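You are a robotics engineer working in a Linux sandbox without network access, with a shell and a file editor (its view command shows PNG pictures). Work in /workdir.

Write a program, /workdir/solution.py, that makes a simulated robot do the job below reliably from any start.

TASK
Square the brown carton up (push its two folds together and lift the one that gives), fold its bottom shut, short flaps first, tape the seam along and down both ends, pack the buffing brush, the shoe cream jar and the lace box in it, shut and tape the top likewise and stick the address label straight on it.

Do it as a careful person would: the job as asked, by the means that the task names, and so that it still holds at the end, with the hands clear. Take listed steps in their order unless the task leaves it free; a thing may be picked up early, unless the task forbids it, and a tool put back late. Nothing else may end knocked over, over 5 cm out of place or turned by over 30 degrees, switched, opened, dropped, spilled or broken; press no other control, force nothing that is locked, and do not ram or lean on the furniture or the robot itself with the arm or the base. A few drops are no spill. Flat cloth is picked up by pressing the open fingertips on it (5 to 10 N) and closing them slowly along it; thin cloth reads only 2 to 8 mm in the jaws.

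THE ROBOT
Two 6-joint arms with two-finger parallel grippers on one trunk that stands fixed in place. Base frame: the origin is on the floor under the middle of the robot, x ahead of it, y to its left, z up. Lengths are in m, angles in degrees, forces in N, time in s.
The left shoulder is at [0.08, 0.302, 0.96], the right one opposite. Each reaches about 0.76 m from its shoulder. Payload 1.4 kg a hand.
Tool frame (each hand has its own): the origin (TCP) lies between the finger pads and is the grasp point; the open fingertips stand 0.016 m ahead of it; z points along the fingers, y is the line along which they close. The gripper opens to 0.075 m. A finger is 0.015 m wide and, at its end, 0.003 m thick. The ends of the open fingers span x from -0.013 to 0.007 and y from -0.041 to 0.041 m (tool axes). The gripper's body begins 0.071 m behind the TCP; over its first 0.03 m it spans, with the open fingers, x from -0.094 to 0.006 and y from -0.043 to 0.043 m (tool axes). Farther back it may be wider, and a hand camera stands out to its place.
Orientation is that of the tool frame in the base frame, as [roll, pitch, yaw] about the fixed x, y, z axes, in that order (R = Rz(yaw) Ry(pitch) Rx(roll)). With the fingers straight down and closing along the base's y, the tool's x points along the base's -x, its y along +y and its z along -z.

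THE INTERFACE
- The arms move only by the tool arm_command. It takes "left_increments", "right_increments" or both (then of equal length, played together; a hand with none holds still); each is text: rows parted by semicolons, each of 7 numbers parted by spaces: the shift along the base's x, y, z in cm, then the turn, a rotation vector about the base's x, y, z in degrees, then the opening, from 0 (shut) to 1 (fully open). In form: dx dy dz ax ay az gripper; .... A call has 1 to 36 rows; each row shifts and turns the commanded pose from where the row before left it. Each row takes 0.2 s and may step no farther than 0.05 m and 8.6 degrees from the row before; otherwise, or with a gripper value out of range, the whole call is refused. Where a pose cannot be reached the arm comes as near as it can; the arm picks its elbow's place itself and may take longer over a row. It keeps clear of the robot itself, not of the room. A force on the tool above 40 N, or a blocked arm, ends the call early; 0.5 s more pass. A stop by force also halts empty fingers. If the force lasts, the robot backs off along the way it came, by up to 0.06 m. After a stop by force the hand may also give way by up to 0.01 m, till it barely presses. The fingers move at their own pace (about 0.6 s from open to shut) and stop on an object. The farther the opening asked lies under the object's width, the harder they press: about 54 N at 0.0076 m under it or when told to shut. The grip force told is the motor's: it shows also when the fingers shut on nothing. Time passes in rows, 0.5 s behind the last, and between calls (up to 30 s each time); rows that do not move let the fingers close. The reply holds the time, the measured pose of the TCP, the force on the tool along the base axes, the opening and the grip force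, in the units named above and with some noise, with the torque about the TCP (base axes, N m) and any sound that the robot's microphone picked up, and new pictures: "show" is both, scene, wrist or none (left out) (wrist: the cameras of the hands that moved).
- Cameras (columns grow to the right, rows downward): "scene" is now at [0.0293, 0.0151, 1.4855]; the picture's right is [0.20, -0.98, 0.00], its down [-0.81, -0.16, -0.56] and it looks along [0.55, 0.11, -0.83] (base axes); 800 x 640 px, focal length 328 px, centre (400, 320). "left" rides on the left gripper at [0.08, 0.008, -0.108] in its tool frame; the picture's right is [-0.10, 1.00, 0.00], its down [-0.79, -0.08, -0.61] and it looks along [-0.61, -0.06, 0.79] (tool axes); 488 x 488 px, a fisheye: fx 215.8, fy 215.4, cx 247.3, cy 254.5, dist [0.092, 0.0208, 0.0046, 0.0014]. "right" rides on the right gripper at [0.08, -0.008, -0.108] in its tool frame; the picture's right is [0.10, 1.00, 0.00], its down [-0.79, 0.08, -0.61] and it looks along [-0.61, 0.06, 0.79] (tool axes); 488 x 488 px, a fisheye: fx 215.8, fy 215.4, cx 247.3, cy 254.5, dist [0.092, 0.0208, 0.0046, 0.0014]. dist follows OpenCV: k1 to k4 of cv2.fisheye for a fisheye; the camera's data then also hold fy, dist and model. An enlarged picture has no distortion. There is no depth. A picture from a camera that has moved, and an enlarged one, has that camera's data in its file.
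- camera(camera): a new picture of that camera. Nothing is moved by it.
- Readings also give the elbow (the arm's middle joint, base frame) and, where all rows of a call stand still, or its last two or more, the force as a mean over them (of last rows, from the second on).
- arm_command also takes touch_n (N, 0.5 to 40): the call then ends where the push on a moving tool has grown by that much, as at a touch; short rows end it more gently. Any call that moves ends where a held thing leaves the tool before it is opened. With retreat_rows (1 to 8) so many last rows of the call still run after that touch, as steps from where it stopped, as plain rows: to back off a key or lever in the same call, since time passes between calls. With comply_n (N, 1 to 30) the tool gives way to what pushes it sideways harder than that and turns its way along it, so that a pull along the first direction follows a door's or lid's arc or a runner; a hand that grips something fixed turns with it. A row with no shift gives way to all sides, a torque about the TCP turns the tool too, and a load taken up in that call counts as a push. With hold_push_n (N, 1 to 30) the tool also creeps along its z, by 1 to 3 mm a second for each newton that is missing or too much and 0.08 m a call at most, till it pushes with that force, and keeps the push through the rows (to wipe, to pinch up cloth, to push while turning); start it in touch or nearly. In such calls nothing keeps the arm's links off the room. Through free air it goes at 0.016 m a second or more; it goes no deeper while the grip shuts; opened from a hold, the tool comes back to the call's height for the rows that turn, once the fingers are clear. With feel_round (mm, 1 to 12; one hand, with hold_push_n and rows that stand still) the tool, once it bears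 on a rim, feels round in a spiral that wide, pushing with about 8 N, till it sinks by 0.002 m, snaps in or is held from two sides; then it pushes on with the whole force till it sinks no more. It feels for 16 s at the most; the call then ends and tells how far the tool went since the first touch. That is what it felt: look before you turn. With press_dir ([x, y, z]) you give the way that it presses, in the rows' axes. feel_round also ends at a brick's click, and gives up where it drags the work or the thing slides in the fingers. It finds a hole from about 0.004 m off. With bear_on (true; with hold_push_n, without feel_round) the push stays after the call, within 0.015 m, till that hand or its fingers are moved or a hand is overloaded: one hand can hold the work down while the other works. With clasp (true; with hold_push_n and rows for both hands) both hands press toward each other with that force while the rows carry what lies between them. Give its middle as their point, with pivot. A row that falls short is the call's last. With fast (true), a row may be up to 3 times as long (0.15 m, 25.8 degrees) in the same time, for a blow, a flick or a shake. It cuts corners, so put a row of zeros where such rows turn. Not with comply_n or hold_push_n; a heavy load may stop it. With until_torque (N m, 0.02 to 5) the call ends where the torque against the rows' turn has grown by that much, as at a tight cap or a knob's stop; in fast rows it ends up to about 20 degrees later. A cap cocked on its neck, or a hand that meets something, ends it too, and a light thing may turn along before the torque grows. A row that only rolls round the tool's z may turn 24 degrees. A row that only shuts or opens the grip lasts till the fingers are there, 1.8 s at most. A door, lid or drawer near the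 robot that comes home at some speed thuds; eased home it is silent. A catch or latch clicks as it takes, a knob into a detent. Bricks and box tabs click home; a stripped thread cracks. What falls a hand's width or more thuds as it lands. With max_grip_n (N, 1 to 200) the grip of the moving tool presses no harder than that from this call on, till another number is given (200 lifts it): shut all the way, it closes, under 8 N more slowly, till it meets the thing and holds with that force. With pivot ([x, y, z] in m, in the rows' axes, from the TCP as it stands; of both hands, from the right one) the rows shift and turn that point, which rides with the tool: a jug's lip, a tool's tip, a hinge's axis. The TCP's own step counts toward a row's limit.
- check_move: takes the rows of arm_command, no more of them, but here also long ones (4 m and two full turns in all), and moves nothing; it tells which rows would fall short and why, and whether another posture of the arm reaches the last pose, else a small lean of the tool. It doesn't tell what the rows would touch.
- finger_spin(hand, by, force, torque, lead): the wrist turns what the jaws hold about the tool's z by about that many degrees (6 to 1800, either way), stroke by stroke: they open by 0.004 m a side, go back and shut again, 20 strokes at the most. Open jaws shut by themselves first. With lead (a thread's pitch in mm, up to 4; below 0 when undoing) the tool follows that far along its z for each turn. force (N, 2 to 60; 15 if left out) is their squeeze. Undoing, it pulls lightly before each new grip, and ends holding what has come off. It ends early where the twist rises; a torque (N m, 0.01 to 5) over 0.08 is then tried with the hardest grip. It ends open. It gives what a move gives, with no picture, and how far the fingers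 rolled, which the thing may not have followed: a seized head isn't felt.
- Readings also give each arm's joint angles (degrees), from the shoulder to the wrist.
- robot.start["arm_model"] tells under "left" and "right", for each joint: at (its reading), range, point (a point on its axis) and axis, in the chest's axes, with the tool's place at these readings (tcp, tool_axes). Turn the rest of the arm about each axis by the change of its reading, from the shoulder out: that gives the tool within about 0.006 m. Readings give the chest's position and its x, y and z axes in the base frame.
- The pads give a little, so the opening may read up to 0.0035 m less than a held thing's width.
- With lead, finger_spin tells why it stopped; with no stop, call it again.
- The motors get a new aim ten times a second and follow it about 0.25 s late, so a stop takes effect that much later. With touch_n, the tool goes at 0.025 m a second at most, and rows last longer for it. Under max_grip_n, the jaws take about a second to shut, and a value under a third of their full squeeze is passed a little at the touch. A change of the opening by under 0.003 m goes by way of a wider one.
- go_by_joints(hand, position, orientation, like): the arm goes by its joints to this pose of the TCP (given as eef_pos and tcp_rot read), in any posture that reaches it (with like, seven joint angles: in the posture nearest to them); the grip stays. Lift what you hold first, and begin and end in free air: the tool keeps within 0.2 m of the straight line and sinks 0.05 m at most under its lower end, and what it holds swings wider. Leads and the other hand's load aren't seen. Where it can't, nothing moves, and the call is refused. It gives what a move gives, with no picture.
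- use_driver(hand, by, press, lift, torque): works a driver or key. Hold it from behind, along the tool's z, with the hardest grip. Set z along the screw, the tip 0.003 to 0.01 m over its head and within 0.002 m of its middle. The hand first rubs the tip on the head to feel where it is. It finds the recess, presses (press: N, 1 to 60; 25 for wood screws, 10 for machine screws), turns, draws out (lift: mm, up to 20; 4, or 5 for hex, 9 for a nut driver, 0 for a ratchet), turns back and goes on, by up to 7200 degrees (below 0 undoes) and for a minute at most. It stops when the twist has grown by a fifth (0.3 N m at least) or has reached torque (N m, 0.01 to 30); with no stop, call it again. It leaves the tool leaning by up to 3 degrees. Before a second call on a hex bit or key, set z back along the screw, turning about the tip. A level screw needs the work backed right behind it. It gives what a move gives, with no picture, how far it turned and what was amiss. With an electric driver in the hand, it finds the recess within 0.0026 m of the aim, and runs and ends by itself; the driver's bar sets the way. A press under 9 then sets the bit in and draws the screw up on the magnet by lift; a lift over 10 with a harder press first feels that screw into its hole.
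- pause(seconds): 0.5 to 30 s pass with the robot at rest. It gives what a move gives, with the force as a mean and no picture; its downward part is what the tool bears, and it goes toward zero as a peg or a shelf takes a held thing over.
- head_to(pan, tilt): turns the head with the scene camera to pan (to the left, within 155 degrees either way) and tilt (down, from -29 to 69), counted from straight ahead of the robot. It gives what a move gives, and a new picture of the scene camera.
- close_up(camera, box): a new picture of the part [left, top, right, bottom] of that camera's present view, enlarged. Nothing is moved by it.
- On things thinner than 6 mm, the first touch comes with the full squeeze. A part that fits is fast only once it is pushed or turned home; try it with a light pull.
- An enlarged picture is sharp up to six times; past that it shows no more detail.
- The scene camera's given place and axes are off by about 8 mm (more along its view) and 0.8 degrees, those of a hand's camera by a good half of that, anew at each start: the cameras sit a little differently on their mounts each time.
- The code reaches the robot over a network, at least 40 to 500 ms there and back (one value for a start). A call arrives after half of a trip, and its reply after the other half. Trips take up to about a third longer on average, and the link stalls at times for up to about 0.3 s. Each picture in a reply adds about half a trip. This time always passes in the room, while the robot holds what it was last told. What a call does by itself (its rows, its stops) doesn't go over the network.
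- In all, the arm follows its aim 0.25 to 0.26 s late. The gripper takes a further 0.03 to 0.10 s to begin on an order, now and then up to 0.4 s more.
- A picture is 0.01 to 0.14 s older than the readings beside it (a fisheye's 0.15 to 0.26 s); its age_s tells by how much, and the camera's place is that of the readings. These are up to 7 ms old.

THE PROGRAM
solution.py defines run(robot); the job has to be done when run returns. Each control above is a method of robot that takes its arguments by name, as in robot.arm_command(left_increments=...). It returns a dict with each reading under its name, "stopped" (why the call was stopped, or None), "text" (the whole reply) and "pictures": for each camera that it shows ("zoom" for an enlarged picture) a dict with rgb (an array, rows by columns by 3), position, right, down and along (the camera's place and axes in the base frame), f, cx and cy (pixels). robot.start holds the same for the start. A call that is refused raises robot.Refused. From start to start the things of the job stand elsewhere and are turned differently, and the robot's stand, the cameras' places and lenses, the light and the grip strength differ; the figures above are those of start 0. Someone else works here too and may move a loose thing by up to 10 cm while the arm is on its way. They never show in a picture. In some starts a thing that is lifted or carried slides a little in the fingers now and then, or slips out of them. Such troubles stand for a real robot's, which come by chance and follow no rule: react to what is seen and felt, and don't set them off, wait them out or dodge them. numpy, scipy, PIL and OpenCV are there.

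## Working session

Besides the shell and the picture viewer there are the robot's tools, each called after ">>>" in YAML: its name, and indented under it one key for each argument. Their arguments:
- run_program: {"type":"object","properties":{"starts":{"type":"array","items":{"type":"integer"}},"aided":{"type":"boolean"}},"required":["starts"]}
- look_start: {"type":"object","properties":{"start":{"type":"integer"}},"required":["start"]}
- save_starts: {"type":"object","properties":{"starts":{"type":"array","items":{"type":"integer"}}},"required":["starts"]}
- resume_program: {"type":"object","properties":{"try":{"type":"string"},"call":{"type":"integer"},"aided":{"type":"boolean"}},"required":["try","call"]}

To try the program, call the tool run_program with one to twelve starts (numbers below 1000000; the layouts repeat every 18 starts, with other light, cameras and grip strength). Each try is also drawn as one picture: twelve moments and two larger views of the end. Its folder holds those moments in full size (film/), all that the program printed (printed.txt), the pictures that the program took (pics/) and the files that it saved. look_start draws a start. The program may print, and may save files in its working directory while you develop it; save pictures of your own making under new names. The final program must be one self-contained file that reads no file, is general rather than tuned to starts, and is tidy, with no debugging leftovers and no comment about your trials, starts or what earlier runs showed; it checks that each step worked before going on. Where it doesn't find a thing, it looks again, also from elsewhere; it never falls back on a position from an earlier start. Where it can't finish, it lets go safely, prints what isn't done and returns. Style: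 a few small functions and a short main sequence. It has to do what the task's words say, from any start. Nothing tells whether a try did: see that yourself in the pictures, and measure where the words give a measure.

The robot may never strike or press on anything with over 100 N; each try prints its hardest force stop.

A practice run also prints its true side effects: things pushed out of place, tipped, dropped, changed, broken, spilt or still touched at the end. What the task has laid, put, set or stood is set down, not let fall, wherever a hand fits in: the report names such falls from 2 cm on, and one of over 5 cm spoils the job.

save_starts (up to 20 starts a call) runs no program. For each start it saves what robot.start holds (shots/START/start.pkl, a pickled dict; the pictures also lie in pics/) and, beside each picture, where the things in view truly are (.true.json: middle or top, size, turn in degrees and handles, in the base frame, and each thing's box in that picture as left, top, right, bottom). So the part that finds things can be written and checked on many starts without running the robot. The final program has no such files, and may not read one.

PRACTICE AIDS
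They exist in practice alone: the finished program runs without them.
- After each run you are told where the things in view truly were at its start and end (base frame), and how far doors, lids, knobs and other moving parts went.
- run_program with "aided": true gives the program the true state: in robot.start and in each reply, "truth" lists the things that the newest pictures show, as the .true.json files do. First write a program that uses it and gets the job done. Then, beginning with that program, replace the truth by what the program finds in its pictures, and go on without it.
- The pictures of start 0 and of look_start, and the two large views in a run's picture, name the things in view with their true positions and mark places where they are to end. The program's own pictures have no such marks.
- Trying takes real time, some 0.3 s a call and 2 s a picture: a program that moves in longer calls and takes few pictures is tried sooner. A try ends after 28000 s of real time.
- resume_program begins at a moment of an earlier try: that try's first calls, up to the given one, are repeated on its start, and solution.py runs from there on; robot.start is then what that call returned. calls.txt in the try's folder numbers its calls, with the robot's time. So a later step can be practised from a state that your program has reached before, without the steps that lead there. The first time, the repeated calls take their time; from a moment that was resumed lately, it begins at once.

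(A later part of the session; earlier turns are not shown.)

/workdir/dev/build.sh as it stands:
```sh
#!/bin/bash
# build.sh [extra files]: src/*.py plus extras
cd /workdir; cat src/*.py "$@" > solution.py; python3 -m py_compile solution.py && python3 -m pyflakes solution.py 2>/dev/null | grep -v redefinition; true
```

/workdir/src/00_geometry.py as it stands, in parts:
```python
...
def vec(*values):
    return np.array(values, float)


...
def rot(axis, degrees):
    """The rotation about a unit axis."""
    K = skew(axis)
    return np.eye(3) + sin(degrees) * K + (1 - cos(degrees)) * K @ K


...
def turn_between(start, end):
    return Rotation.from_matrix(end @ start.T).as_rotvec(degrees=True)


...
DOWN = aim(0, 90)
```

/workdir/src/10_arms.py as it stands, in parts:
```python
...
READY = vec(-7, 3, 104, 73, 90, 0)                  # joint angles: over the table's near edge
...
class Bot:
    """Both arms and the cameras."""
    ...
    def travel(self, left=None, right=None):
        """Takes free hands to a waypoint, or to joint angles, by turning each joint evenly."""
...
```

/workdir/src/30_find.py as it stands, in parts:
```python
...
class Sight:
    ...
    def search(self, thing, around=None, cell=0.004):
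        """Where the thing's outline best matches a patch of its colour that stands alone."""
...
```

>>> run_program:
  starts: [14,7,6,13,3,10]
  aided: true

```text
start 14: the program ran to its end; ended at 369 s after 214 calls; force stops 0; side effects: none; picture: runs/072_start14/film.png
truly, at the start (base frame, m): buffing brush middle [0.392, 0.166, 0.757], turned -3.0 degrees; brown carton inside top [0.372, -0.023, 0.818], turned -85.0 degrees; shoe cream jar middle [0.402, -0.534, 0.76], turned -166.0 degrees; lace box middle [0.396, 0.291, 0.752], turned 132.0 degrees; address label middle [0.518, 0.237, 0.815], turned -98.0 degrees; brown carton back bottom flap middle [0.341, -0.176, 0.751], turned to 0.0 degrees (shut 90.0, open 0.0); brown carton front bottom flap middle [0.328, -0.027, 0.742], turned to 0.0 degrees (shut 90.0, open 0.0); brown carton left bottom flap middle [0.329, 0.009, 0.748], turned to 0.0 degrees (shut 90.0, open 0.0); brown carton back wall middle [0.429, -0.169, 0.751], turned to 178.0 degrees (shut 90.0, open 0.0); brown carton left wall middle [0.413, 0.016, 0.748], turned to 2.0 degrees (shut 90.0, open 0.0); brown carton back top flap middle [0.518, -0.161, 0.751], turned to 0.0 degrees (shut 90.0, open 0.0); brown carton front top flap middle [0.505, -0.012, 0.742], turned to 0.0 degrees (shut 90.0, open 0.0); brown carton left top flap middle [0.498, 0.023, 0.748], turned to 0.0 degrees (shut 90.0, open 0.0); label feeder middle [0.543, 0.233, 0.777], turned -98.0 degrees; red tape gun middle [0.556, -0.381, 0.769], turned 8.0 degrees; leaflet middle [0.736, -0.05, 0.873], turned -89.0 degrees
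truly, at the end (base frame, m): brown carton middle [0.378, 0.058, 0.742], turned -82.0 degrees; buffing brush middle [0.438, 0.379, 0.757], turned -64.0 degrees; brown carton inside top [0.334, 0.051, 0.818], turned -82.0 degrees; shoe cream jar middle [0.349, -0.498, 0.761], turned -165.0 degrees; lace box middle [0.549, 0.378, 0.752], turned 132.0 degrees; address label middle [0.518, 0.238, 0.815], turned -99.0 degrees; brown carton right bottom flap middle [0.32, -0.133, 0.768], turned to -0.0 degrees (shut 90.0, open 0.0); brown carton back bottom flap middle [0.31, -0.094, 0.797], turned to 0.4 degrees (shut 90.0, open 0.0); brown carton left wall middle [0.372, 0.098, 0.772], turned to 20.3 degrees (shut 90.0, open 0.0); brown carton left bottom flap middle [0.288, 0.086, 0.772], turned to -0.1 degrees (shut 90.0, open 0.0); label feeder middle [0.544, 0.234, 0.777], turned -99.0 degrees; brown carton right wall middle [0.404, -0.121, 0.768], turned to 20.3 degrees (shut 90.0, open 0.0); brown carton left top flap middle [0.457, 0.11, 0.771], turned to 0.7 degrees (shut 90.0, open 0.0); brown carton back wall middle [0.398, -0.081, 0.798], turned to 159.7 degrees (shut 90.0, open 0.0); red tape gun middle [0.486, -0.496, 0.769], turned -105.0 degrees; brown carton front bottom flap middle [0.29, 0.045, 0.742], turned to 0.2 degrees (shut 90.0, open 0.0)
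truly, parts that move: brown carton back bottom flap turns from 90 (shut) to 0 (open) degrees: 0 at the start, 0 to 0.4 on the way, 0.4 at the end; brown carton front bottom flap turns from 90 (shut) to 0 (open) degrees: 0 at the start, 0 to 0.2 on the way, 0.2 at the end; brown carton left bottom flap turns from 90 (shut) to 0 (open) degrees: 0 at the start, -0.1 to 0 on the way, -0.1 at the end; brown carton back wall turns from 90 (shut) to 0 (open) degrees: 178 at the start, 121.7 to 178 on the way, 159.7 at the end; brown carton left wall turns from 90 (shut) to 0 (open) degrees: 2 at the start, 2 to 58.3 on the way, 20.3 at the end; brown carton back top flap turns from 90 (shut) to 0 (open) degrees: 0 at the start, 0 to 0 on the way, 0 at the end; brown carton front top flap turns from 90 (shut) to 0 (open) degrees: 0 at the start, 0 to 0.5 on the way, 0.5 at the end; brown carton left top flap turns from 90 (shut) to 0 (open) degrees: 0 at the start, 0 to 1.5 on the way, 0.7 at the end
FAILED stand it bottom up Failed('the left arm cannot reach so far')

start 7: the program ran to its end; ended at 272 s after 148 calls; force stops 0; side effects: none; picture: runs/072_start7/film.png
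truly, at the start (base frame, m): buffing brush middle [0.284, 0.287, 0.757], turned -11.0 degrees; brown carton inside top [0.365, 0.104, 0.818], turned -88.0 degrees; shoe cream jar middle [0.468, -0.39, 0.76], turned 88.0 degrees; lace box middle [0.284, 0.387, 0.752], turned -175.0 degrees; address label middle [0.428, 0.343, 0.815], turned -91.0 degrees; brown carton back bottom flap middle [0.326, -0.048, 0.751], turned to 0.0 degrees (shut 90.0, open 0.0); brown carton front bottom flap middle [0.321, 0.102, 0.742], turned to 0.0 degrees (shut 90.0, open 0.0); brown carton back wall middle [0.415, -0.045, 0.751], turned to 178.0 degrees (shut 90.0, open 0.0); brown carton left bottom flap middle [0.323, 0.137, 0.748], turned to 0.0 degrees (shut 90.0, open 0.0); label feeder middle [0.454, 0.342, 0.777], turned -91.0 degrees; brown carton left wall middle [0.408, 0.14, 0.748], turned to 2.0 degrees (shut 90.0, open 0.0); brown carton back top flap middle [0.503, -0.042, 0.751], turned to 0.0 degrees (shut 90.0, open 0.0); brown carton front top flap middle [0.498, 0.108, 0.742], turned to 0.0 degrees (shut 90.0, open 0.0); brown carton left top flap middle [0.493, 0.143, 0.748], turned to 0.0 degrees (shut 90.0, open 0.0); red tape gun middle [0.441, -0.264, 0.769], turned 1.0 degrees
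truly, at the end (base frame, m): brown carton middle [0.41, 0.105, 0.742], turned -88.0 degrees; buffing brush middle [0.284, 0.287, 0.757], turned -11.0 degrees; brown carton inside top [0.365, 0.104, 0.818], turned -88.0 degrees; shoe cream jar middle [0.41, -0.385, 0.761], turned 93.0 degrees; lace box middle [0.284, 0.387, 0.752], turned -175.0 degrees; address label middle [0.428, 0.343, 0.815], turned -91.0 degrees; brown carton left bottom flap middle [0.323, 0.137, 0.748], turned to 0.0 degrees (shut 90.0, open 0.0); label feeder middle [0.454, 0.342, 0.777], turned -91.0 degrees; brown carton front bottom flap middle [0.321, 0.102, 0.742], turned to 0.0 degrees (shut 90.0, open 0.0); brown carton left wall middle [0.408, 0.14, 0.748], turned to 2.0 degrees (shut 90.0, open 0.0); brown carton left top flap middle [0.493, 0.143, 0.748], turned to 0.0 degrees (shut 90.0, open 0.0); brown carton front top flap middle [0.498, 0.108, 0.742], turned to 0.0 degrees (shut 90.0, open 0.0); red tape gun middle [0.488, -0.48, 0.769], turned -105.0 degrees; brown carton right bottom flap middle [0.331, -0.083, 0.744], turned to -0.0 degrees (shut 90.0, open 0.0); brown carton back bottom flap middle [0.326, -0.048, 0.751], turned to 0.0 degrees (shut 90.0, open 0.0); brown carton right wall middle [0.416, -0.08, 0.744], turned to 2.0 degrees (shut 90.0, open 0.0)
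truly, parts that move: brown carton back bottom flap turns from 90 (shut) to 0 (open) degrees: 0 at the start, 0 to 0 on the way, 0 at the end; brown carton front bottom flap turns from 90 (shut) to 0 (open) degrees: 0 at the start, 0 to 0 on the way, 0 at the end; brown carton back wall turns from 90 (shut) to 0 (open) degrees: 178 at the start, 178 to 178 on the way, 178 at the end; brown carton left bottom flap turns from 90 (shut) to 0 (open) degrees: 0 at the start, 0 to 0 on the way, 0 at the end; brown carton left wall turns from 90 (shut) to 0 (open) degrees: 2 at the start, 2 to 2 on the way, 2 at the end; brown carton back top flap turns from 90 (shut) to 0 (open) degrees: 0 at the start, 0 to 0 on the way, 0 at the end; brown carton front top flap turns from 90 (shut) to 0 (open) degrees: 0 at the start, 0 to 0 on the way, 0 at the end; brown carton left top flap turns from 90 (shut) to 0 (open) degrees: 0 at the start, 0 to 0 on the way, 0 at the end
FAILED make room Failed('a pose was out of reach')

start 6: the program ran to its end; ended at 215 s after 152 calls; force stops 0; side effects: none; picture: runs/072_start6/film.png
truly, at the start (base frame, m): brown carton middle [0.446, 0.013, 0.742], turned -13.0 degrees; buffing brush middle [0.428, 0.23, 0.757], turned 34.0 degrees; brown carton inside top [0.436, -0.03, 0.818], turned -13.0 degrees; shoe cream jar middle [0.502, -0.237, 0.76], turned -142.0 degrees; lace box middle [0.539, 0.359, 0.752], turned -15.0 degrees; address label middle [0.657, 0.223, 0.815], turned -76.0 degrees; brown carton left top flap middle [0.43, 0.104, 0.748], turned to 0.0 degrees (shut 90.0, open 0.0); brown carton front top flap middle [0.465, 0.1, 0.742], turned to 0.0 degrees (shut 90.0, open 0.0); brown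 carton left bottom flap middle [0.393, -0.062, 0.748], turned to 0.0 degrees (shut 90.0, open 0.0); brown carton left wall middle [0.411, 0.021, 0.748], turned to 2.0 degrees (shut 90.0, open 0.0); brown carton front bottom flap middle [0.426, -0.073, 0.742], turned to 0.0 degrees (shut 90.0, open 0.0); brown carton back top flap middle [0.612, 0.067, 0.751], turned to 0.0 degrees (shut 90.0, open 0.0); brown carton back wall middle [0.592, -0.02, 0.751], turned to 178.0 degrees (shut 90.0, open 0.0); label feeder middle [0.683, 0.229, 0.777], turned -76.0 degrees; brown carton back bottom flap middle [0.572, -0.107, 0.751], turned to 0.0 degrees (shut 90.0, open 0.0)
truly, at the end (base frame, m): brown carton middle [0.446, 0.013, 0.742], turned -13.0 degrees; buffing brush middle [0.424, 0.232, 0.757], turned 36.0 degrees; brown carton inside top [0.436, -0.03, 0.818], turned -13.0 degrees; shoe cream jar middle [0.386, -0.359, 0.761], turned -142.0 degrees; lace box middle [0.539, 0.359, 0.752], turned -15.0 degrees; address label middle [0.657, 0.223, 0.815], turned -76.0 degrees; brown carton left top flap middle [0.43, 0.104, 0.748], turned to 0.0 degrees (shut 90.0, open 0.0); brown carton front top flap middle [0.465, 0.1, 0.742], turned to 0.0 degrees (shut 90.0, open 0.0); brown carton left wall middle [0.411, 0.021, 0.748], turned to 2.0 degrees (shut 90.0, open 0.0); brown carton back top flap middle [0.612, 0.067, 0.751], turned to 0.0 degrees (shut 90.0, open 0.0); label feeder middle [0.683, 0.229, 0.777], turned -76.0 degrees; brown carton left bottom flap middle [0.393, -0.062, 0.748], turned to 0.0 degrees (shut 90.0, open 0.0); brown carton back wall middle [0.592, -0.02, 0.751], turned to 178.0 degrees (shut 90.0, open 0.0); brown carton front bottom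 flap middle [0.426, -0.073, 0.742], turned to 0.0 degrees (shut 90.0, open 0.0); red tape gun middle [0.492, -0.486, 0.769], turned -105.0 degrees; brown carton back bottom flap middle [0.572, -0.107, 0.751], turned to 0.0 degrees (shut 90.0, open 0.0)
truly, parts that move: brown carton left top flap turns from 90 (shut) to 0 (open) degrees: 0 at the start, 0 to 0 on the way, 0 at the end; brown carton front top flap turns from 90 (shut) to 0 (open) degrees: 0 at the start, 0 to 0 on the way, 0 at the end; brown carton left bottom flap turns from 90 (shut) to 0 (open) degrees: 0 at the start, 0 to 0 on the way, 0 at the end; brown carton left wall turns from 90 (shut) to 0 (open) degrees: 2 at the start, 2 to 2 on the way, 2 at the end; brown carton front bottom flap turns from 90 (shut) to 0 (open) degrees: 0 at the start, 0 to 0 on the way, 0 at the end; brown carton back top flap turns from 90 (shut) to 0 (open) degrees: 0 at the start, 0 to 0 on the way, 0 at the end; brown carton back wall turns from 90 (shut) to 0 (open) degrees: 178 at the start, 178 to 178 on the way, 178 at the end; brown carton back bottom flap turns from 90 (shut) to 0 (open) degrees: 0 at the start, 0 to 0 on the way, 0 at the end
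FAILED make room Failed('stopped in row 5 (left hand): the held thing left the tool; the commanded pose is now the measured one')

start 13: the program ran to its end; ended at 250 s after 154 calls; force stops 0; side effects: care laces is still touched; picture: runs/072_start13/film.png
truly, at the start (base frame, m): buffing brush middle [0.346, 0.162, 0.757], turned 52.0 degrees; brown carton inside top [0.35, -0.024, 0.818], turned -93.0 degrees; shoe cream jar middle [0.3, -0.527, 0.76], turned -60.0 degrees; lace box middle [0.329, 0.315, 0.752], turned 134.0 degrees; address label middle [0.496, 0.193, 0.815], turned -94.0 degrees; brown carton back bottom flap middle [0.298, -0.172, 0.751], turned to 0.0 degrees (shut 90.0, open 0.0); brown carton back wall middle [0.387, -0.176, 0.751], turned to 178.0 degrees (shut 90.0, open 0.0); brown carton left bottom flap middle [0.311, 0.013, 0.748], turned to 0.0 degrees (shut 90.0, open 0.0); brown carton front bottom flap middle [0.306, -0.022, 0.742], turned to 0.0 degrees (shut 90.0, open 0.0); brown carton left wall middle [0.396, 0.009, 0.748], turned to 2.0 degrees (shut 90.0, open 0.0); brown carton back top flap middle [0.475, -0.181, 0.751], turned to 0.0 degrees (shut 90.0, open 0.0); label feeder middle [0.522, 0.191, 0.777], turned -94.0 degrees; brown carton front top flap middle [0.483, -0.031, 0.742], turned to 0.0 degrees (shut 90.0, open 0.0); brown carton left top flap middle [0.481, 0.004, 0.748], turned to 0.0 degrees (shut 90.0, open 0.0); red tape gun middle [0.443, -0.365, 0.769], turned 15.0 degrees; leaflet middle [0.729, -0.075, 0.873], turned -91.0 degrees
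truly, at the end (base frame, m): brown carton middle [0.394, -0.026, 0.742], turned -93.0 degrees; buffing brush middle [0.448, 0.357, 0.757], turned -8.0 degrees; brown carton inside top [0.35, -0.024, 0.818], turned -93.0 degrees; shoe cream jar middle [0.3, -0.527, 0.76], turned -60.0 degrees; lace box middle [0.302, 0.358, 0.792], turned -165.0 degrees; address label middle [0.496, 0.193, 0.815], turned -94.0 degrees; brown carton back bottom flap middle [0.298, -0.172, 0.751], turned to 0.0 degrees (shut 90.0, open 0.0); brown carton back wall middle [0.387, -0.176, 0.751], turned to 178.0 degrees (shut 90.0, open 0.0); label feeder middle [0.522, 0.191, 0.777], turned -94.0 degrees; brown carton back top flap middle [0.475, -0.181, 0.751], turned to 0.0 degrees (shut 90.0, open 0.0); red tape gun middle [0.492, -0.483, 0.769], turned -105.0 degrees; brown carton left bottom flap middle [0.311, 0.013, 0.748], turned to 0.0 degrees (shut 90.0, open 0.0); brown carton left wall middle [0.396, 0.009, 0.748], turned to 2.0 degrees (shut 90.0, open 0.0); brown carton front bottom flap middle [0.306, -0.022, 0.742], turned to 0.0 degrees (shut 90.0, open 0.0); brown carton left top flap middle [0.481, 0.004, 0.748], turned to 0.0 degrees (shut 90.0, open 0.0); brown carton front top flap middle [0.483, -0.031, 0.742], turned to 0.0 degrees (shut 90.0, open 0.0)
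truly, parts that move: brown carton back bottom flap turns from 90 (shut) to 0 (open) degrees: 0 at the start, 0 to 0 on the way, 0 at the end; brown carton back wall turns from 90 (shut) to 0 (open) degrees: 178 at the start, 178 to 178 on the way, 178 at the end; brown carton left bottom flap turns from 90 (shut) to 0 (open) degrees: 0 at the start, 0 to 0 on the way, 0 at the end; brown carton front bottom flap turns from 90 (shut) to 0 (open) degrees: 0 at the start, 0 to 0 on the way, 0 at the end; brown carton left wall turns from 90 (shut) to 0 (open) degrees: 2 at the start, 2 to 2 on the way, 2 at the end; brown carton back top flap turns from 90 (shut) to 0 (open) degrees: 0 at the start, 0 to 0 on the way, 0 at the end; brown carton front top flap turns from 90 (shut) to 0 (open) degrees: 0 at the start, 0 to 0 on the way, 0 at the end; brown carton left top flap turns from 90 (shut) to 0 (open) degrees: 0 at the start, 0 to 0 on the way, 0 at the end
FAILED make room Failed('a pose was out of reach')

start 3: the program ran to its end; ended at 281 s after 192 calls; force stops 0; side effects: none; picture: runs/072_start3/film.png
truly, at the start (base frame, m): buffing brush middle [0.427, 0.298, 0.757], turned -14.0 degrees; brown carton inside top [0.431, 0.074, 0.818], turned -109.0 degrees; shoe cream jar middle [0.548, -0.392, 0.76], turned -154.0 degrees; lace box middle [0.481, 0.458, 0.752], turned 92.0 degrees; address label middle [0.567, 0.34, 0.815], turned -97.0 degrees; brown carton back bottom flap middle [0.341, -0.054, 0.751], turned to 0.0 degrees (shut 90.0, open 0.0); brown carton right bottom flap middle [0.334, -0.089, 0.744], turned to -0.0 degrees (shut 90.0, open 0.0); brown carton back wall middle [0.425, -0.082, 0.751],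 turned to 178.0 degrees (shut 90.0, open 0.0); brown carton front bottom flap middle [0.389, 0.088, 0.742], turned to 0.0 degrees (shut 90.0, open 0.0); brown carton left bottom flap middle [0.404, 0.12, 0.748], turned to 0.0 degrees (shut 90.0, open 0.0); brown carton back top flap middle [0.509, -0.111, 0.751], turned to 0.0 degrees (shut 90.0, open 0.0); brown carton left wall middle [0.484, 0.093, 0.748], turned to 2.0 degrees (shut 90.0, open 0.0); brown carton front top flap middle [0.557, 0.031, 0.742], turned to 0.0 degrees (shut 90.0, open 0.0); brown carton left top flap middle [0.565, 0.066, 0.748], turned to 0.0 degrees (shut 90.0, open 0.0); red tape gun middle [0.545, -0.228, 0.769], turned 6.0 degrees
truly, at the end (base frame, m): brown carton middle [0.405, 0.013, 0.742], turned -84.0 degrees; buffing brush middle [0.406, 0.368, 0.757], turned -14.0 degrees; brown carton inside top [0.36, 0.008, 0.818], turned -84.0 degrees; shoe cream jar middle [0.418, -0.395, 0.761], turned -149.0 degrees; lace box middle [0.481, 0.458, 0.752], turned 92.0 degrees; address label middle [0.567, 0.34, 0.815], turned -97.0 degrees; brown carton right bottom flap middle [0.34, -0.18, 0.748], turned to -0.0 degrees (shut 90.0, open 0.0); brown carton back bottom flap middle [0.332, -0.145, 0.758], turned to 0.4 degrees (shut 90.0, open 0.0); brown carton back wall middle [0.42, -0.135, 0.759], turned to 175.0 degrees (shut 90.0, open 0.0); red tape gun middle [0.494, -0.487, 0.769], turned -105.0 degrees; brown carton back top flap middle [0.509, -0.126, 0.758], turned to 0.2 degrees (shut 90.0, open 0.0); brown carton left bottom flap middle [0.317, 0.04, 0.752], turned to 0.3 degrees (shut 90.0, open 0.0); label feeder middle [0.593, 0.337, 0.777], turned -97.0 degrees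; brown carton left wall middle [0.401, 0.048, 0.752], turned to 5.0 degrees (shut 90.0, open 0.0); brown carton front bottom flap middle [0.316, 0.004, 0.742], turned to 0.1 degrees (shut 90.0, open 0.0); brown carton left top flap middle [0.486, 0.057, 0.752], turned to 0.1 degrees (shut 90.0, open 0.0)
truly, parts that move: brown carton back bottom flap turns from 90 (shut) to 0 (open) degrees: 0 at the start, 0 to 0.4 on the way, 0.4 at the end; brown carton right bottom flap turns from 90 (shut) to 0 (open) degrees: -0 at the start, -0 to 0.1 on the way, -0 at the end; brown carton back wall turns from 90 (shut) to 0 (open) degrees: 178 at the start, 146.6 to 178 on the way, 175 at the end; brown carton front bottom flap turns from 90 (shut) to 0 (open) degrees: 0 at the start, 0 to 0.2 on the way, 0.1 at the end; brown carton left bottom flap turns from 90 (shut) to 0 (open) degrees: 0 at the start, 0 to 0.3 on the way, 0.3 at the end; brown carton back top flap turns from 90 (shut) to 0 (open) degrees: 0 at the start, 0 to 0.2 on the way, 0.2 at the end; brown carton left wall turns from 90 (shut) to 0 (open) degrees: 2 at the start, 2 to 33.4 on the way, 5 at the end; brown carton front top flap turns from 90 (shut) to 0 (open) degrees: 0 at the start, 0 to 0.1 on the way, 0.1 at the end
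FAILED square the carton up Failed('the carton does not stay square')

start 10: the program ran to its end; ended at 558 s after 303 calls; force stops 0; side effects: care carton back bottom is still touched; care gun is still touched; picture: runs/072_start10/film.png
truly, at the start (base frame, m): buffing brush middle [0.268, 0.209, 0.757], turned -34.0 degrees; brown carton inside top [0.342, 0.01, 0.818], turned -90.0 degrees; shoe cream jar middle [0.354, -0.534, 0.76], turned 30.0 degrees; lace box middle [0.381, 0.361, 0.752], turned -94.0 degrees; address label middle [0.482, 0.235, 0.815], turned -90.0 degrees; brown carton back bottom flap middle [0.298, -0.14, 0.751], turned to 0.0 degrees (shut 90.0, open 0.0); brown carton back wall middle [0.387, -0.14, 0.751], turned to 178.0 degrees (shut 90.0, open 0.0); brown carton front bottom flap middle [0.298, 0.01, 0.742], turned to 0.0 degrees (shut 90.0, open 0.0); brown carton left bottom flap middle [0.302, 0.045, 0.748], turned to 0.0 degrees (shut 90.0, open 0.0); brown carton back top flap middle [0.476, -0.14, 0.751], turned to 0.0 degrees (shut 90.0, open 0.0); brown carton left wall middle [0.387, 0.045, 0.748], turned to 2.0 degrees (shut 90.0, open 0.0); label feeder middle [0.508, 0.235, 0.777], turned -90.0 degrees; brown carton front top flap middle [0.476, 0.01, 0.742], turned to 0.0 degrees (shut 90.0, open 0.0); red tape gun middle [0.411, -0.351, 0.769], turned 10.0 degrees; brown carton left top flap middle [0.472, 0.045, 0.748], turned to 0.0 degrees (shut 90.0, open 0.0)
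truly, at the end (base frame, m): brown carton middle [0.401, -0.164, 0.866], turned -44.0 degrees; buffing brush middle [0.268, 0.388, 0.757], turned -94.0 degrees; brown carton inside top [0.455, -0.109, 0.911], turned -44.0 degrees; shoe cream jar middle [0.354, -0.534, 0.76], turned 30.0 degrees; lace box middle [0.381, 0.361, 0.752], turned -94.0 degrees; address label middle [0.482, 0.235, 0.815], turned -90.0 degrees; brown carton back bottom flap middle [0.485, -0.085, 0.917], turned to 89.9 degrees (shut 90.0, open 0.0); brown carton back wall middle [0.512, -0.057, 0.866], turned to 91.9 degrees (shut 90.0, open 0.0); red tape gun middle [0.292, 0.028, 1.011], turned -44.0 degrees; brown carton left bottom flap middle [0.403, -0.06, 0.913], turned to 90.0 degrees (shut 90.0, open 0.0); brown carton front bottom flap middle [0.428, -0.137, 0.917], turned to 90.3 degrees (shut 90.0, open 0.0); brown carton left wall middle [0.376, -0.033, 0.866], turned to 88.1 degrees (shut 90.0, open 0.0); brown carton right bottom flap middle [0.51, -0.161, 0.913], turned to 90.8 degrees (shut 90.0, open 0.0); brown carton back top flap middle [0.511, -0.058, 0.778], turned to 0.7 degrees (shut 90.0, open 0.0); brown carton right wall middle [0.537, -0.189, 0.866], turned to 88.1 degrees (shut 90.0, open 0.0); brown carton left top flap middle [0.377, -0.033, 0.782], turned to 1.1 degrees (shut 90.0, open 0.0)
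truly, parts that move: brown carton back bottom flap turns from 90 (shut) to 0 (open) degrees: 0 at the start, -1.5 to 90 on the way, 89.9 at the end; brown carton back wall turns from 90 (shut) to 0 (open) degrees: 178 at the start, 45 to 178 on the way, 91.9 at the end; brown carton front bottom flap turns from 90 (shut) to 0 (open) degrees: 0 at the start, -1.9 to 90.4 on the way, 90.3 at the end; brown carton left bottom flap turns from 90 (shut) to 0 (open) degrees: 0 at the start, 0 to 142 on the way, 90 at the end; brown carton back top flap turns from 90 (shut) to 0 (open) degrees: 0 at the start, -5.2 to 1.6 on the way, 0.7 at the end; brown carton left wall turns from 90 (shut) to 0 (open) degrees: 2 at the start, 2 to 135 on the way, 88.1 at the end; brown carton front top flap turns from 90 (shut) to 0 (open) degrees: 0 at the start, -1.6 to 3.6 on the way, 3.6 at the end; brown carton left top flap turns from 90 (shut) to 0 (open) degrees: 0 at the start, 0 to 1.3 on the way, 1.1 at the end
FAILED tape the bottom Failed('stopped in row 1 (left hand): the arm was blocked (hand on something outside); the commanded pose is now the measured one')
```

```bash
cd /workdir; for s in 7 6 13; do echo "--- $s"; tail -12 runs/072_start$s/log.txt | cut -c1-260; done
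```

```text
--- 7
[138 t254]       . whole_table:807 l 303 329 970 lag 0 2 -0 g75 | r 289 -334 973 lag 0 1 1 g48
[139 t258]       . whole_table:807 l 121 567 971 lag -0 2 -0 g75 | r 106 -572 973 lag 0 1 2 g48
[141 t262]       . whole_table:809 l 304 329 968 lag -0 2 2 g75 | r 292 -333 974 lag -3 0 0 g48
[141 t262]   locate tape gun  (491 -487 -106) 0.91 0.00 true (488 -480 -105) z769 tilt 0
[142 t265]       . hover:933 l 283 284 856 lag 1 2 0 g68
[143 t266]       . hover:934 l 282 283 820 lag 2 4 1 g68
[144 t267]       . look_down:921 l 282 287 819 lag 2 -1 2 g68
[146 t269]   locate buffing brush wrist (285 287 -12) 0.99 0.00 true (284 287 -11) z757 tilt 0
[147 t271]   >> ["left hand out of reach, approached as far as the arm can: row 3 (row 3: the arm would meet the robot's body; short by 0.016 m and 0.0 degrees)"]
[147 t271] FAILED make room   File "solution.py", line 1625, in new    r=old(*a,**k); f(r,*a,**k); return r  File "solution.py", line 343, in send    self.take(self.robot.arm_command(**texts, **options))    ~~~~~~~~~^^^^^^^^^^^^^^^^^^^^^^^^^^^^^^^^^^^^^^^^^^^^
[147 t271]  l 282 289 792 lag 0 0 0 | r 291 -333 973 lag 0 0 0
[148 t271] true (410 105 2) z742 tilt 0 
--- 6
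[141 t202]   locate tape gun  (488 -489 -106) 0.91 0.00 true (492 -486 -105) z769 tilt 0
[142 t204]       . hover:933 l 422 237 856 lag 1 -1 -0 g68
[143 t205]       . hover:934 l 422 236 819 lag 1 -0 2 g68
[144 t206]       . look_down:921 l 421 237 819 lag 2 -1 2 g68
[146 t207]   locate buffing brush wrist (422 235 34) 0.98 0.00 true (428 230 34) z757 tilt 0
[147 t208]       . pick:950 l 422 234 762 lag -1 1 -1 g68
[148 t209]       . pick:951 l 421 235 760 lag 0 0 1 g68
[149 t212]       . pick:952 l 421 235 760 lag 0 -0 1 g42
[151 t215]   >> ['stopped in row 5 (left hand): the held thing left the tool; the commanded pose is now the measured one']
[151 t215] FAILED make room   File "solution.py", line 1625, in new    r=old(*a,**k); f(r,*a,**k); return r  File "solution.py", line 343, in send    self.take(self.robot.arm_command(**texts, **options))    ~~~~~~~~~^^^^^^^^^^^^^^^^^^^^^^^^^^^^^^^^^^^^^^^^^^^^
[151 t215]  l 423 235 858 lag 0 0 0 | r 291 -333 974 lag 0 0 0
[152 t215] true (446 13 77) z742 tilt 0 Kw:178
--- 13
[144 t235]       . hover:934 l 302 340 819 lag -0 1 2 g71
[145 t236]       . look_down:921 l 301 341 819 lag -0 -0 2 g71
[147 t237]   locate lace box wrist (323 316 -46) 0.99 0.00 true (329 315 134) z752 tilt 0
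[148 t239]       . pick:950 l 301 338 759 lag 1 -0 2 g71
[149 t240]       . pick:951 l 301 338 760 lag 1 -0 1 g71
[150 t243]       . pick:952 l 300 336 759 lag 2 1 2 g44
[152 t246]       . pick:958 l 305 337 856 lag -3 0 0 g44
[152 t246]   picked lace box gap 0.0439
[153 t250]   >> ["left hand out of reach, approached as far as the arm can: row 16 (row 16: the arm would meet the robot's body; short by 0.021 m and 0.0 degrees)"]
[153 t250] FAILED make room   File "solution.py", line 1625, in new    r=old(*a,**k); f(r,*a,**k); return r  File "solution.py", line 343, in send    self.take(self.robot.arm_command(**texts, **options))    ~~~~~~~~~^^^^^^^^^^^^^^^^^^^^^^^^^^^^^^^^^^^^^^^^^^^^
[153 t250]  l 266 353 800 lag 0 0 0 | r 313 -330 966 lag 0 0 0
[154 t250] true (394 -26 -3) z742 tilt 0 Kw:178
```

```bash
cd /workdir; for s in 14 3 10; do echo "--- $s"; awk '/== 2 /,/== 3 /' runs/072_start$s/log.txt | grep -v drag_flat | cut -c1-200; done
```

```text
--- 14
[179 t306] == 2 square the carton up real 298
[180 t306]   locate flat carton  (424 -87 6) 0.97 0.01 
[188 t321]   locate flat carton  (404 -56 8) 0.97 0.01 
[190 t325]       . crack:1132 l 366 135 839 lag -1 -1 1 g75 | r 425 -254 837 lag -2 1 3 g75
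[191 t326]       . crack:1134 l 362 135 762 lag 3 -1 3 g75 | r 422 -253 758 lag 0 0 2 g75
[192 t327]       . crack:1135 l 365 134 764 lag 1 0 1 g75 | r 420 -253 756 lag 3 -0 4 g75
[193 t329]       . crack:1136 l 361 134 740 lag 4 -0 -5 g75 | r 421 -252 741 lag 2 -1 -13 g75
[194 t331]       . crack:1138 l 361 133 742 lag 0 1 -1 g74 | r 420 -252 744 lag 3 -0 5 g75
[195 t332]       . crack:1139 r 424 -252 748 lag -2 -0 1 g75
[196 t333]       . crack:1139 r 422 -253 749 lag 1 -0 1 g75
[197 t334]       . crack:1139 r 422 -252 749 lag 1 -0 1 g75
[198 t336]       . crack:1140 r 421 -227 750 lag -5 19 -0 g75
[199 t339]       . crack:1142 l 356 139 739 lag 3 -6 3 g75 | r 430 -235 756 lag -9 8 -6 g75
[200 t342]       . crack:1144 r 432 -211 824 lag -3 -18 -23 g75
[200 t342]   cracked, table 0.7411 l 356 140 739 lag 4 -6 3 | r 432 -211 824 lag -3 -18 -23
[201 t343]       . swing:1161 l 357 136 740 lag 3 -3 1 g75 | r 432 -205 826 lag 1 -12 -13 g75
[202 t346]       . swing:1162 l 357 129 747 lag 2 5 -5 g12
[203 t350]       . swing:1163 l 357 134 746 lag 3 -0 -4 g8 | r 442 -177 908 lag -29 92 -13 g75
[204 t352]       . swing:1165 r 441 -188 879 lag -28 103 -8 g75
[205 t353]       . swing:1166 l 349 164 783 lag 3 1 2 g0
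[206 t355]       . swing:1167 l 339 242 934 lag 1 2 1 g0
[207 t358]       . swing:1171 r 375 -156 824 lag 32 90 -15 g75
[208 t361]       . swing:1172 r 422 -164 865 lag -1 2 5 g75
[209 t363]       . swing:1173 r 426 -192 931 lag -1 1 -1 g75
[209 t363]   !! limit right [ -8.  42.  55.  88.  72. -19.] 447 -339 930
[210 t365]       . swing:1174 r 464 -342 933 lag -17 3 -3 g75
[211 t367]       . square_up:1180 l 318 326 954 lag 0 4 1 g0 | r 293 -364 960 lag 0 -1 -2 g75
[212 t367]   carton (326 5 -74) [0.] 0.82 0.014 true (378 58 8) z742 tilt 0 Kw:160 lw:20 rw:20
[212 t367] == 3 stand it bottom up real 355
--- 3
[158 t227] == 2 square the carton up real 257
[159 t227]   locate flat carton  (440 -8 -19) 0.96 0.01 
[167 t241]   locate flat carton  (391 -42 2) 0.96 0.01 
[169 t243]       . crack:1132 l 373 151 839 lag -1 0 1 g75 | r 390 -241 839 lag -1 2 1 g75
[170 t244]       . crack:1134 l 370 151 765 lag 3 -0 -0 g75 | r 387 -239 758 lag 2 -0 2 g75
[171 t245]       . crack:1135 l 371 150 763 lag 1 1 2 g75 | r 387 -240 759 lag 3 0 1 g75
[172 t247]       . crack:1136 l 371 150 742 lag 2 1 -7 g74 | r 388 -239 741 lag 2 0 -13 g75
[173 t248]       . crack:1138 l 370 149 743 lag 0 1 -1 g74 | r 386 -241 747 lag 4 1 3 g75
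[174 t249]       . crack:1139 r 391 -240 749 lag -2 0 1 g75
[175 t250]       . crack:1139 r 388 -239 749 lag 2 -0 1 g75
[176 t250]       . crack:1139 r 388 -239 751 lag 1 -0 -1 g75
[177 t253]       . crack:1140 r 391 -216 748 lag -4 22 2 g75
[178 t255]       . crack:1142 l 369 155 740 lag 1 -6 4 g75 | r 402 -225 748 lag -11 10 0 g75
[179 t257]       . crack:1144 r 409 -210 808 lag -7 -9 -15 g75
[179 t257]   cracked, table 0.7409 l 369 155 740 lag 1 -6 4 | r 409 -210 808 lag -7 -9 -15
[180 t259]       . swing:1161 l 370 151 742 lag 1 -2 1 g75 | r 411 -197 823 lag -2 -11 -10 g75
[181 t261]       . swing:1162 l 369 145 748 lag 1 4 -5 g12
[182 t265]       . swing:1163 l 367 147 743 lag 3 3 1 g0 | r 405 -66 893 lag -2 -8 1 g75
[183 t266]       . swing:1165 r 403 -69 863 lag 0 -5 8 g75
[184 t268]       . swing:1166 l 365 174 781 lag 1 2 2 g0
[185 t269]       . swing:1167 l 365 255 928 lag -2 1 4 g0
[186 t272]       . swing:1171 r 398 -11 791 lag 2 5 8 g75
[187 t276]       . swing:1172 r 402 -107 850 lag 2 4 10 g75
[188 t277]       . swing:1173 r 406 -132 919 lag -0 -1 2 g75
[189 t279]       . swing:1174 r 413 -282 922 lag -1 -1 -2 g75
[190 t281]       . square_up:1180 l 289 335 957 lag -3 1 3 g0 | r 308 -362 957 lag 2 -0 0 g75
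[191 t281]   carton (341 -45 6) [-44.] 0.74 0.027 true (405 13 6) z742 tilt 0 Kw:175 lw:5 rw:5
[191 t281] FAILED square the carton up     try: step(job,*args)         ~~~~^^^^^^^^^^^  File "solution.py", line 1183, in square_up    require(abs(lean) < 12, 'the carton does not stay square')    ~~
[191 t281]  l 289 335 957 lag -3 1 3 | r 308 -362 957 lag 2 -0 0
[192 t281] true (405 13 6) z742 tilt 0 Kw:175 lw:5 rw:5
--- 10
[143 t241] == 2 square the carton up real 253
[144 t241]   locate flat carton  (376 -67 0) 0.96 0.01 
[152 t256]   locate flat carton  (364 -50 10) 0.96 0.01 
[154 t259]       . crack:1132 l 321 142 839 lag 1 -2 1 g74 | r 388 -246 836 lag -1 0 4 g75
[155 t260]       . crack:1134 l 319 141 764 lag 3 -1 1 g74 | r 387 -245 756 lag 1 -0 4 g75
[156 t262]       . crack:1135 l 321 140 764 lag 0 -1 1 g74 | r 389 -245 761 lag -1 -0 -1 g75
[157 t264]       . crack:1136 l 319 141 741 lag 3 -1 -6 g74 | r 387 -245 740 lag 1 -0 -12 g75
[158 t265]       . crack:1138 l 319 140 743 lag 0 1 -2 g74 | r 384 -246 744 lag 4 1 5 g75
[159 t266]       . crack:1139 r 390 -245 750 lag -3 -1 -1 g75
[160 t267]       . crack:1139 r 386 -245 749 lag 2 -1 -0 g75
[161 t268]       . crack:1139 r 388 -245 750 lag -1 -0 -2 g75
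[162 t270]       . crack:1140 r 384 -221 749 lag -4 20 -0 g75
[163 t273]       . crack:1142 l 319 145 739 lag 0 -5 4 g75 | r 391 -230 751 lag -7 10 -2 g75
[164 t275]       . crack:1144 r 391 -211 815 lag -1 -13 -20 g75
[164 t275]   cracked, table 0.7397 l 319 145 739 lag 0 -5 4 | r 391 -211 815 lag -1 -13 -20
[165 t277]       . swing:1161 l 318 142 741 lag 1 -2 1 g75 | r 390 -202 823 lag 2 -11 -12 g75
[166 t279]       . swing:1162 l 318 139 746 lag 1 1 -4 g0
[167 t283]       . swing:1163 l 316 142 742 lag 3 -2 1 g0 | r 371 -79 895 lag -2 -2 -2 g75
[168 t285]       . swing:1165 r 370 -72 894 lag -1 -9 -25 g74
[169 t286]       . swing:1166 l 311 172 780 lag -1 -0 2 g0
[170 t288]       . swing:1167 l 299 251 929 lag -1 0 3 g0
[171 t292]       . swing:1171 r 358 -4 855 lag 1 -5 -25 g74
[172 t295]       . swing:1172 r 374 -107 884 lag 2 3 7 g75
[173 t297]       . swing:1173 r 381 -134 952 lag -0 1 -1 g75
[174 t298]       . swing:1174 r 408 -284 955 lag -2 3 -4 g75
[175 t301]       . square_up:1180 l 310 332 955 lag -1 -0 3 g0 | r 296 -368 962 lag -0 0 -2 g75
[176 t301]   carton (355 -25 3) [-9.] 0.96 0.015 true (363 -12 4) z742 tilt 0 Kw:99 lw:81 rw:81
[176 t301] == 3 stand it bottom up real 317
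```

```bash
cd /workdir; for r in 041_start14 041_start21 041_start4 041_start8; do echo $r; grep -v "^  *>>" runs/$r/printed.txt | cut -c1-220 | head -16; done; sed -n '/^class Arm/,/def rep/p' dev/lib.py | cut -c1-240
```

```text
041_start14
55 ['stopped', 'text', 'taken', 'truth', 'pictures']
041_start21
Traceback (most recent call last):
  File "solution.py", line 187, in run
    b=Bot(robot); rng=np.random.default_rng(1); park(b); pic=b.cam(); leaf=A(b.truth['leaflet']['centre']); out=[]
                                                                             ~~~~~~~^^^^^^^^^^^
KeyError: 'leaflet'
041_start4
Traceback (most recent call last):
  File "solution.py", line 187, in run
    b=Bot(robot); rng=np.random.default_rng(1); park(b); pic=b.cam(); leaf=A(b.truth['leaflet']['centre']); out=[]
                                                                             ~~~~~~~^^^^^^^^^^^
KeyError: 'leaflet'
041_start8
Traceback (most recent call last):
  File "solution.py", line 187, in run
    b=Bot(robot); rng=np.random.default_rng(1); park(b); pic=b.cam(); leaf=A(b.truth['leaflet']['centre']); out=[]
                                                                             ~~~~~~~^^^^^^^^^^^
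KeyError: 'leaflet'
class Arm:
    def __init__(s,hand,r):
        s.hand=hand; s.at=np.zeros(3); s.finger=0; s.load=None; s.over=False; s.bend=np.zeros(6)
        s.grip=0 if r[hand+'_grip_force']>5 else min(1,r[hand+'_finger_gap']/0.075)
        s.read(r); s.rest()
    def read(s,r):
        s.told=pose_of(r,s.hand); q=ik(s.hand,*s.told); s.joints=np.delete(r[s.hand+'_joint angles'],2) if q is None else q
        s.qm=s.joints+CAL[s.hand][6:12]+s.bend; s.tcp,s.Rm=s.pose(s.qm); s.force=A(r[s.hand+'_ft_force']); s.gap=r[s.hand+'_finger_gap']
    def pose(s,q): p,R=fk(s.hand,q); return p+CAL[s.hand][12:],R
    def solve(s,tcp,R): return ik(s.hand,tcp-CAL[s.hand][12:],R)
    def rest(s):
        s.cmd=s.told; s.R=s.Rm; s.p=s.now(); s.push=np.zeros(3); s.bias=np.zeros(6); s.way=np.zeros(6); s.q=s.qm
    def point(s): return s.at+Y*s.finger*0.0375*s.grip
    def now(s): return s.tcp+s.Rm@s.point()
    def lag(s): return s.p-s.now()
    def use(s,at=None,finger=None):
        old=s.point()
        if at is not None: s.at=A(at); s.finger=0
        if finger is not None: s.finger=finger
        s.p=s.p+s.R@(s.point()-old)
    def row(s):
        q=s.solve(s.p-s.R@s.point(),s.R)
        if q is None: raise RuntimeError('%s out of reach %s'%(s.hand,s.p))
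        s.way=np.where(abs(q-s.q)>0.03,np.sign(q-s.q),s.way); s.q=q
        tau=jac(s.hand,q,s.point())[:3].T@s.push if s.push.any() else np.zeros(6)
        if s.load is not None: tau=tau+jac(s.hand,q,s.load[1])[2]*s.load[0]
        s.bend=-FLEX*tau; qc=q-CAL[s.hand][6:12]-s.bend+s.bias+s.way*FRICTION+np.degrees(tau/STIFF)
        over=np.maximum(LIM[:,0]-qc,qc-LIM[:,1])
        if over.max()>0 and not s.over: print('!! limit',s.hand,qc.round(),s.p)
        s.over=over.max()>0
        return (*fk(s.hand,np.clip(qc,LIM[:,0]+0.3,LIM[:,1]-0.3)),s.grip)
class Bot:
    def __init__(s,robot):
        s.robot=robot; s.r=robot.start; s.truth={}
        if 'left_eef_pos' not in s.r: s.r=robot.pause(seconds=0.5)
        s.arm={h:Arm(h,s.r) for h in SIDE}; s.L,s.R=s.arm['left'],s.arm['right']; s.note(robot.start)
    def note(s,r):
        for t in r.get('truth',[]) or []: s.truth[t['name'].replace('brown carton ','')]=t
    def go(s,left=None,right=None,v=0.2,w=40,**kw):
        paths={h:([p] if isinstance(p,dict) else p) for h,p in (('left',left),('right',right)) if p is not None}
        rows={h:[] for h in paths}
        for i in range(max(map(len,paths.values()))):
            legs={}; n=1
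            for h,path in paths.items():
                a=s.arm[h]; wp=path[i] if i<len(path) else {}
                a.use(wp.get('at'),wp.get('finger'))
                old=dict(p=a.p,R=a.R,grip=a.grip,push=a.push); new={k:wp.get(k,x) for k,x in old.items()}; new['push']=new['push']*np.ones(3)
                legs[h]=old,new
                n=max(n,np.linalg.norm(new['p']-old['p'])/(0.2*v),np.linalg.norm(ang(new['R'],old['R']))/(0.2*w),np.linalg.norm(new['push']-old['push'])/3,abs(new['grip']-old['grip'])*6*abs(a.finger))
            n=int(np.ceil(n-1e-6))
            for t in np.arange(1,n+1)/n:
                for h,(old,new) in legs.items():
                    a=s.arm[h]; a.R=turn(old['R'],new['R'],t)
                    a.p,a.grip,a.push=(old[k]+(new[k]-old[k])*t for k in('p','grip','push'))
                    rows[h].append(a.row())
        return s.send(rows,**kw)
    def send(s,rows,**kw):
        text={h:[] for h in rows}
        for poses in zip(*rows.values()):
            steps={h:np.r_[100*(p-s.arm[h].cmd[0]),ang(R,s.arm[h].cmd[1])] for h,(p,R,g) in zip(rows,poses)}
            n=int(max(max(np.linalg.norm(d[:3])/4.9,np.linalg.norm(d[3:])/8.5) for d in steps.values()))+1
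            for h,(p,R,g) in zip(rows,poses):
                text[h]+=[' '.join('%.4f'%x for x in (*steps[h]/n,g))]*n; s.arm[h].cmd=(p,R)
        for i in range(0,len(next(iter(text.values()))),36):
            s.r=s.robot.arm_command(**{h+'_increments':';'.join(t[i:i+36]) for h,t in text.items()},**kw)
            for a in s.arm.values(): a.read(s.r)
            extra=[l for l in s.r['text'].split('\n') if not l.startswith(('t:','left_','right_','chest','head pan','left joints','right joints','stops so far'))]
            if extra: print('   >> t%.0f'%s.r['t'],str(extra)[:330])
            if s.r['stopped'] or 'out of reach' in s.r['text']:
                for a in s.arm.values(): a.rest()
                return False
        return True
    def settle(s,*hands,tol=0.0012,n=3):
        for _ in range(n):
            rows={}
            for h in hands:
                a=s.arm[h]
                if np.linalg.norm(a.lag())>tol:
                    e=a.q-a.qm; flip=(abs(e)>0.12)&(e*a.way<0)
                    a.bias=a.bias+0.8*e+np.where(flip,0.6*a.way*FRICTION,0); a.way=np.where(flip,-a.way,a.way); rows[h]=[a.row()]
            if not rows: break
            s.send(rows)
    def rep(s,tag='',hands=SIDE):
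```

View /workdir/runs/072_start14/film.png

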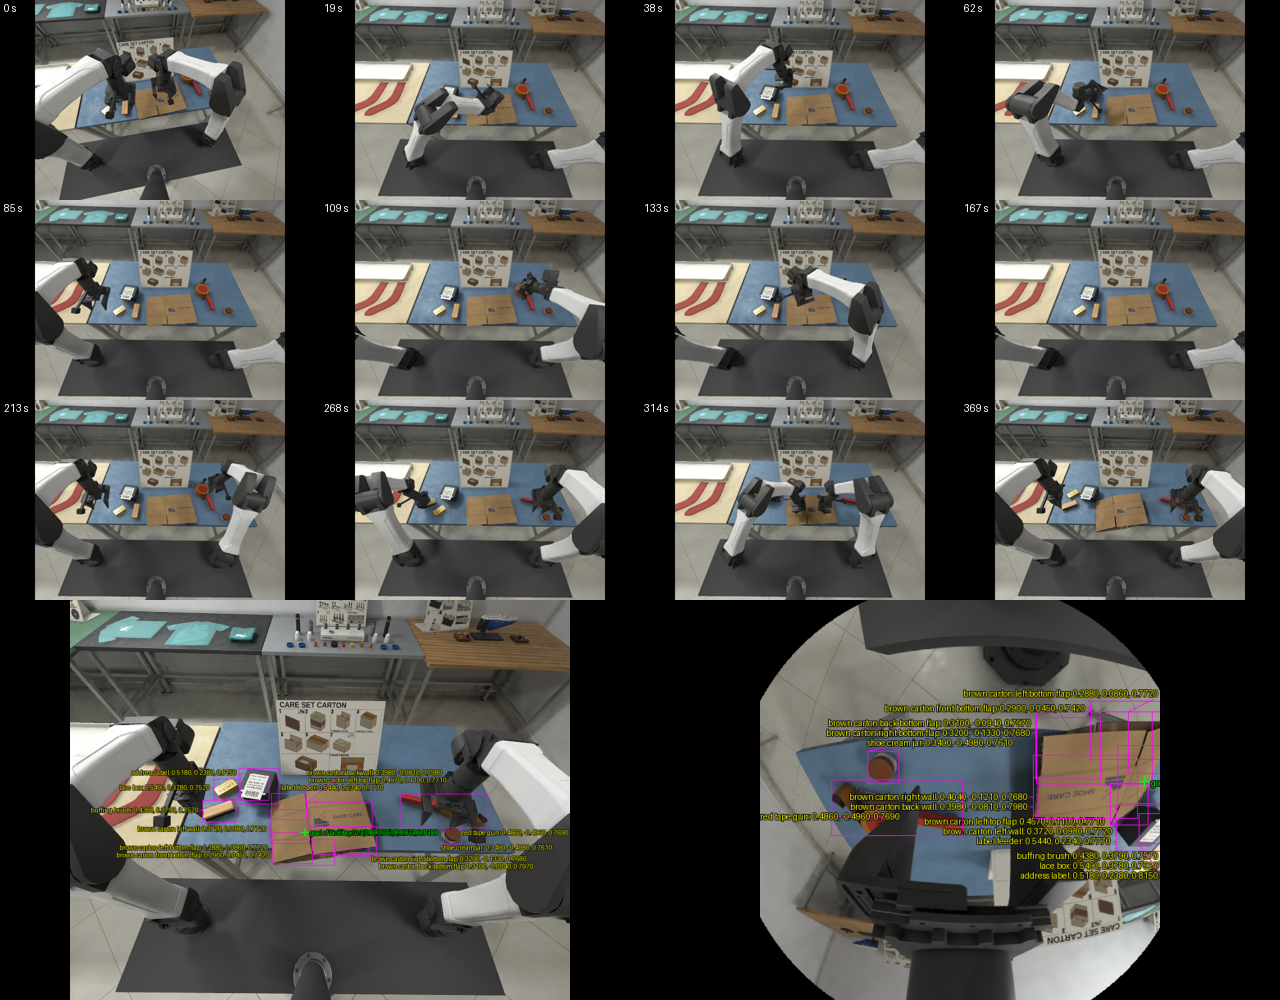

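```bash
cd /workdir; cat > /tmp/x.py <<'E'
import re
def run(robot):
    bot=Bot(robot); bot.travel(READY,READY); a=bot.left; out=open('log.txt','w')
    for az in (-35,0,40):
      o=rot(Z,az)@X
      for z in (0.76,0.80,0.85):
        for yaw in (0,45,90,-60):
          res=[]
          for lean in (-20,0,20):
            R=rot(Z,az+yaw)@rot(Y,lean)@DOWN; p0=vec(0.06,0.3,z)+o*0.34
            rows=[' '.join('%.4f'%x for x in (*(100*(p0-a.told[0])),*turn_between(a.told[1],R),1))]+['%.4f %.4f 0 0 0 0 1'%tuple(-o[:2])]*22
            t=robot.check_move(left_increments=';'.join(rows))['text']
            m=re.search(r'row (\d+)',t)
            if not res and z==0.76 and yaw==0 and az==0: print(t,file=out)
            res.append('%d:%s'%(lean,'%.2f%s'%(0.35-0.01*int(m.group(1)),'B' if 'body' in t.split('row')[1]+''.join(t.split('row')[2:3]) else 'x') if m else 'ok'))
          print(az,z,yaw,res,file=out,flush=True)
E
dev/build.sh /tmp/x.py
```

```text
(no output)
```

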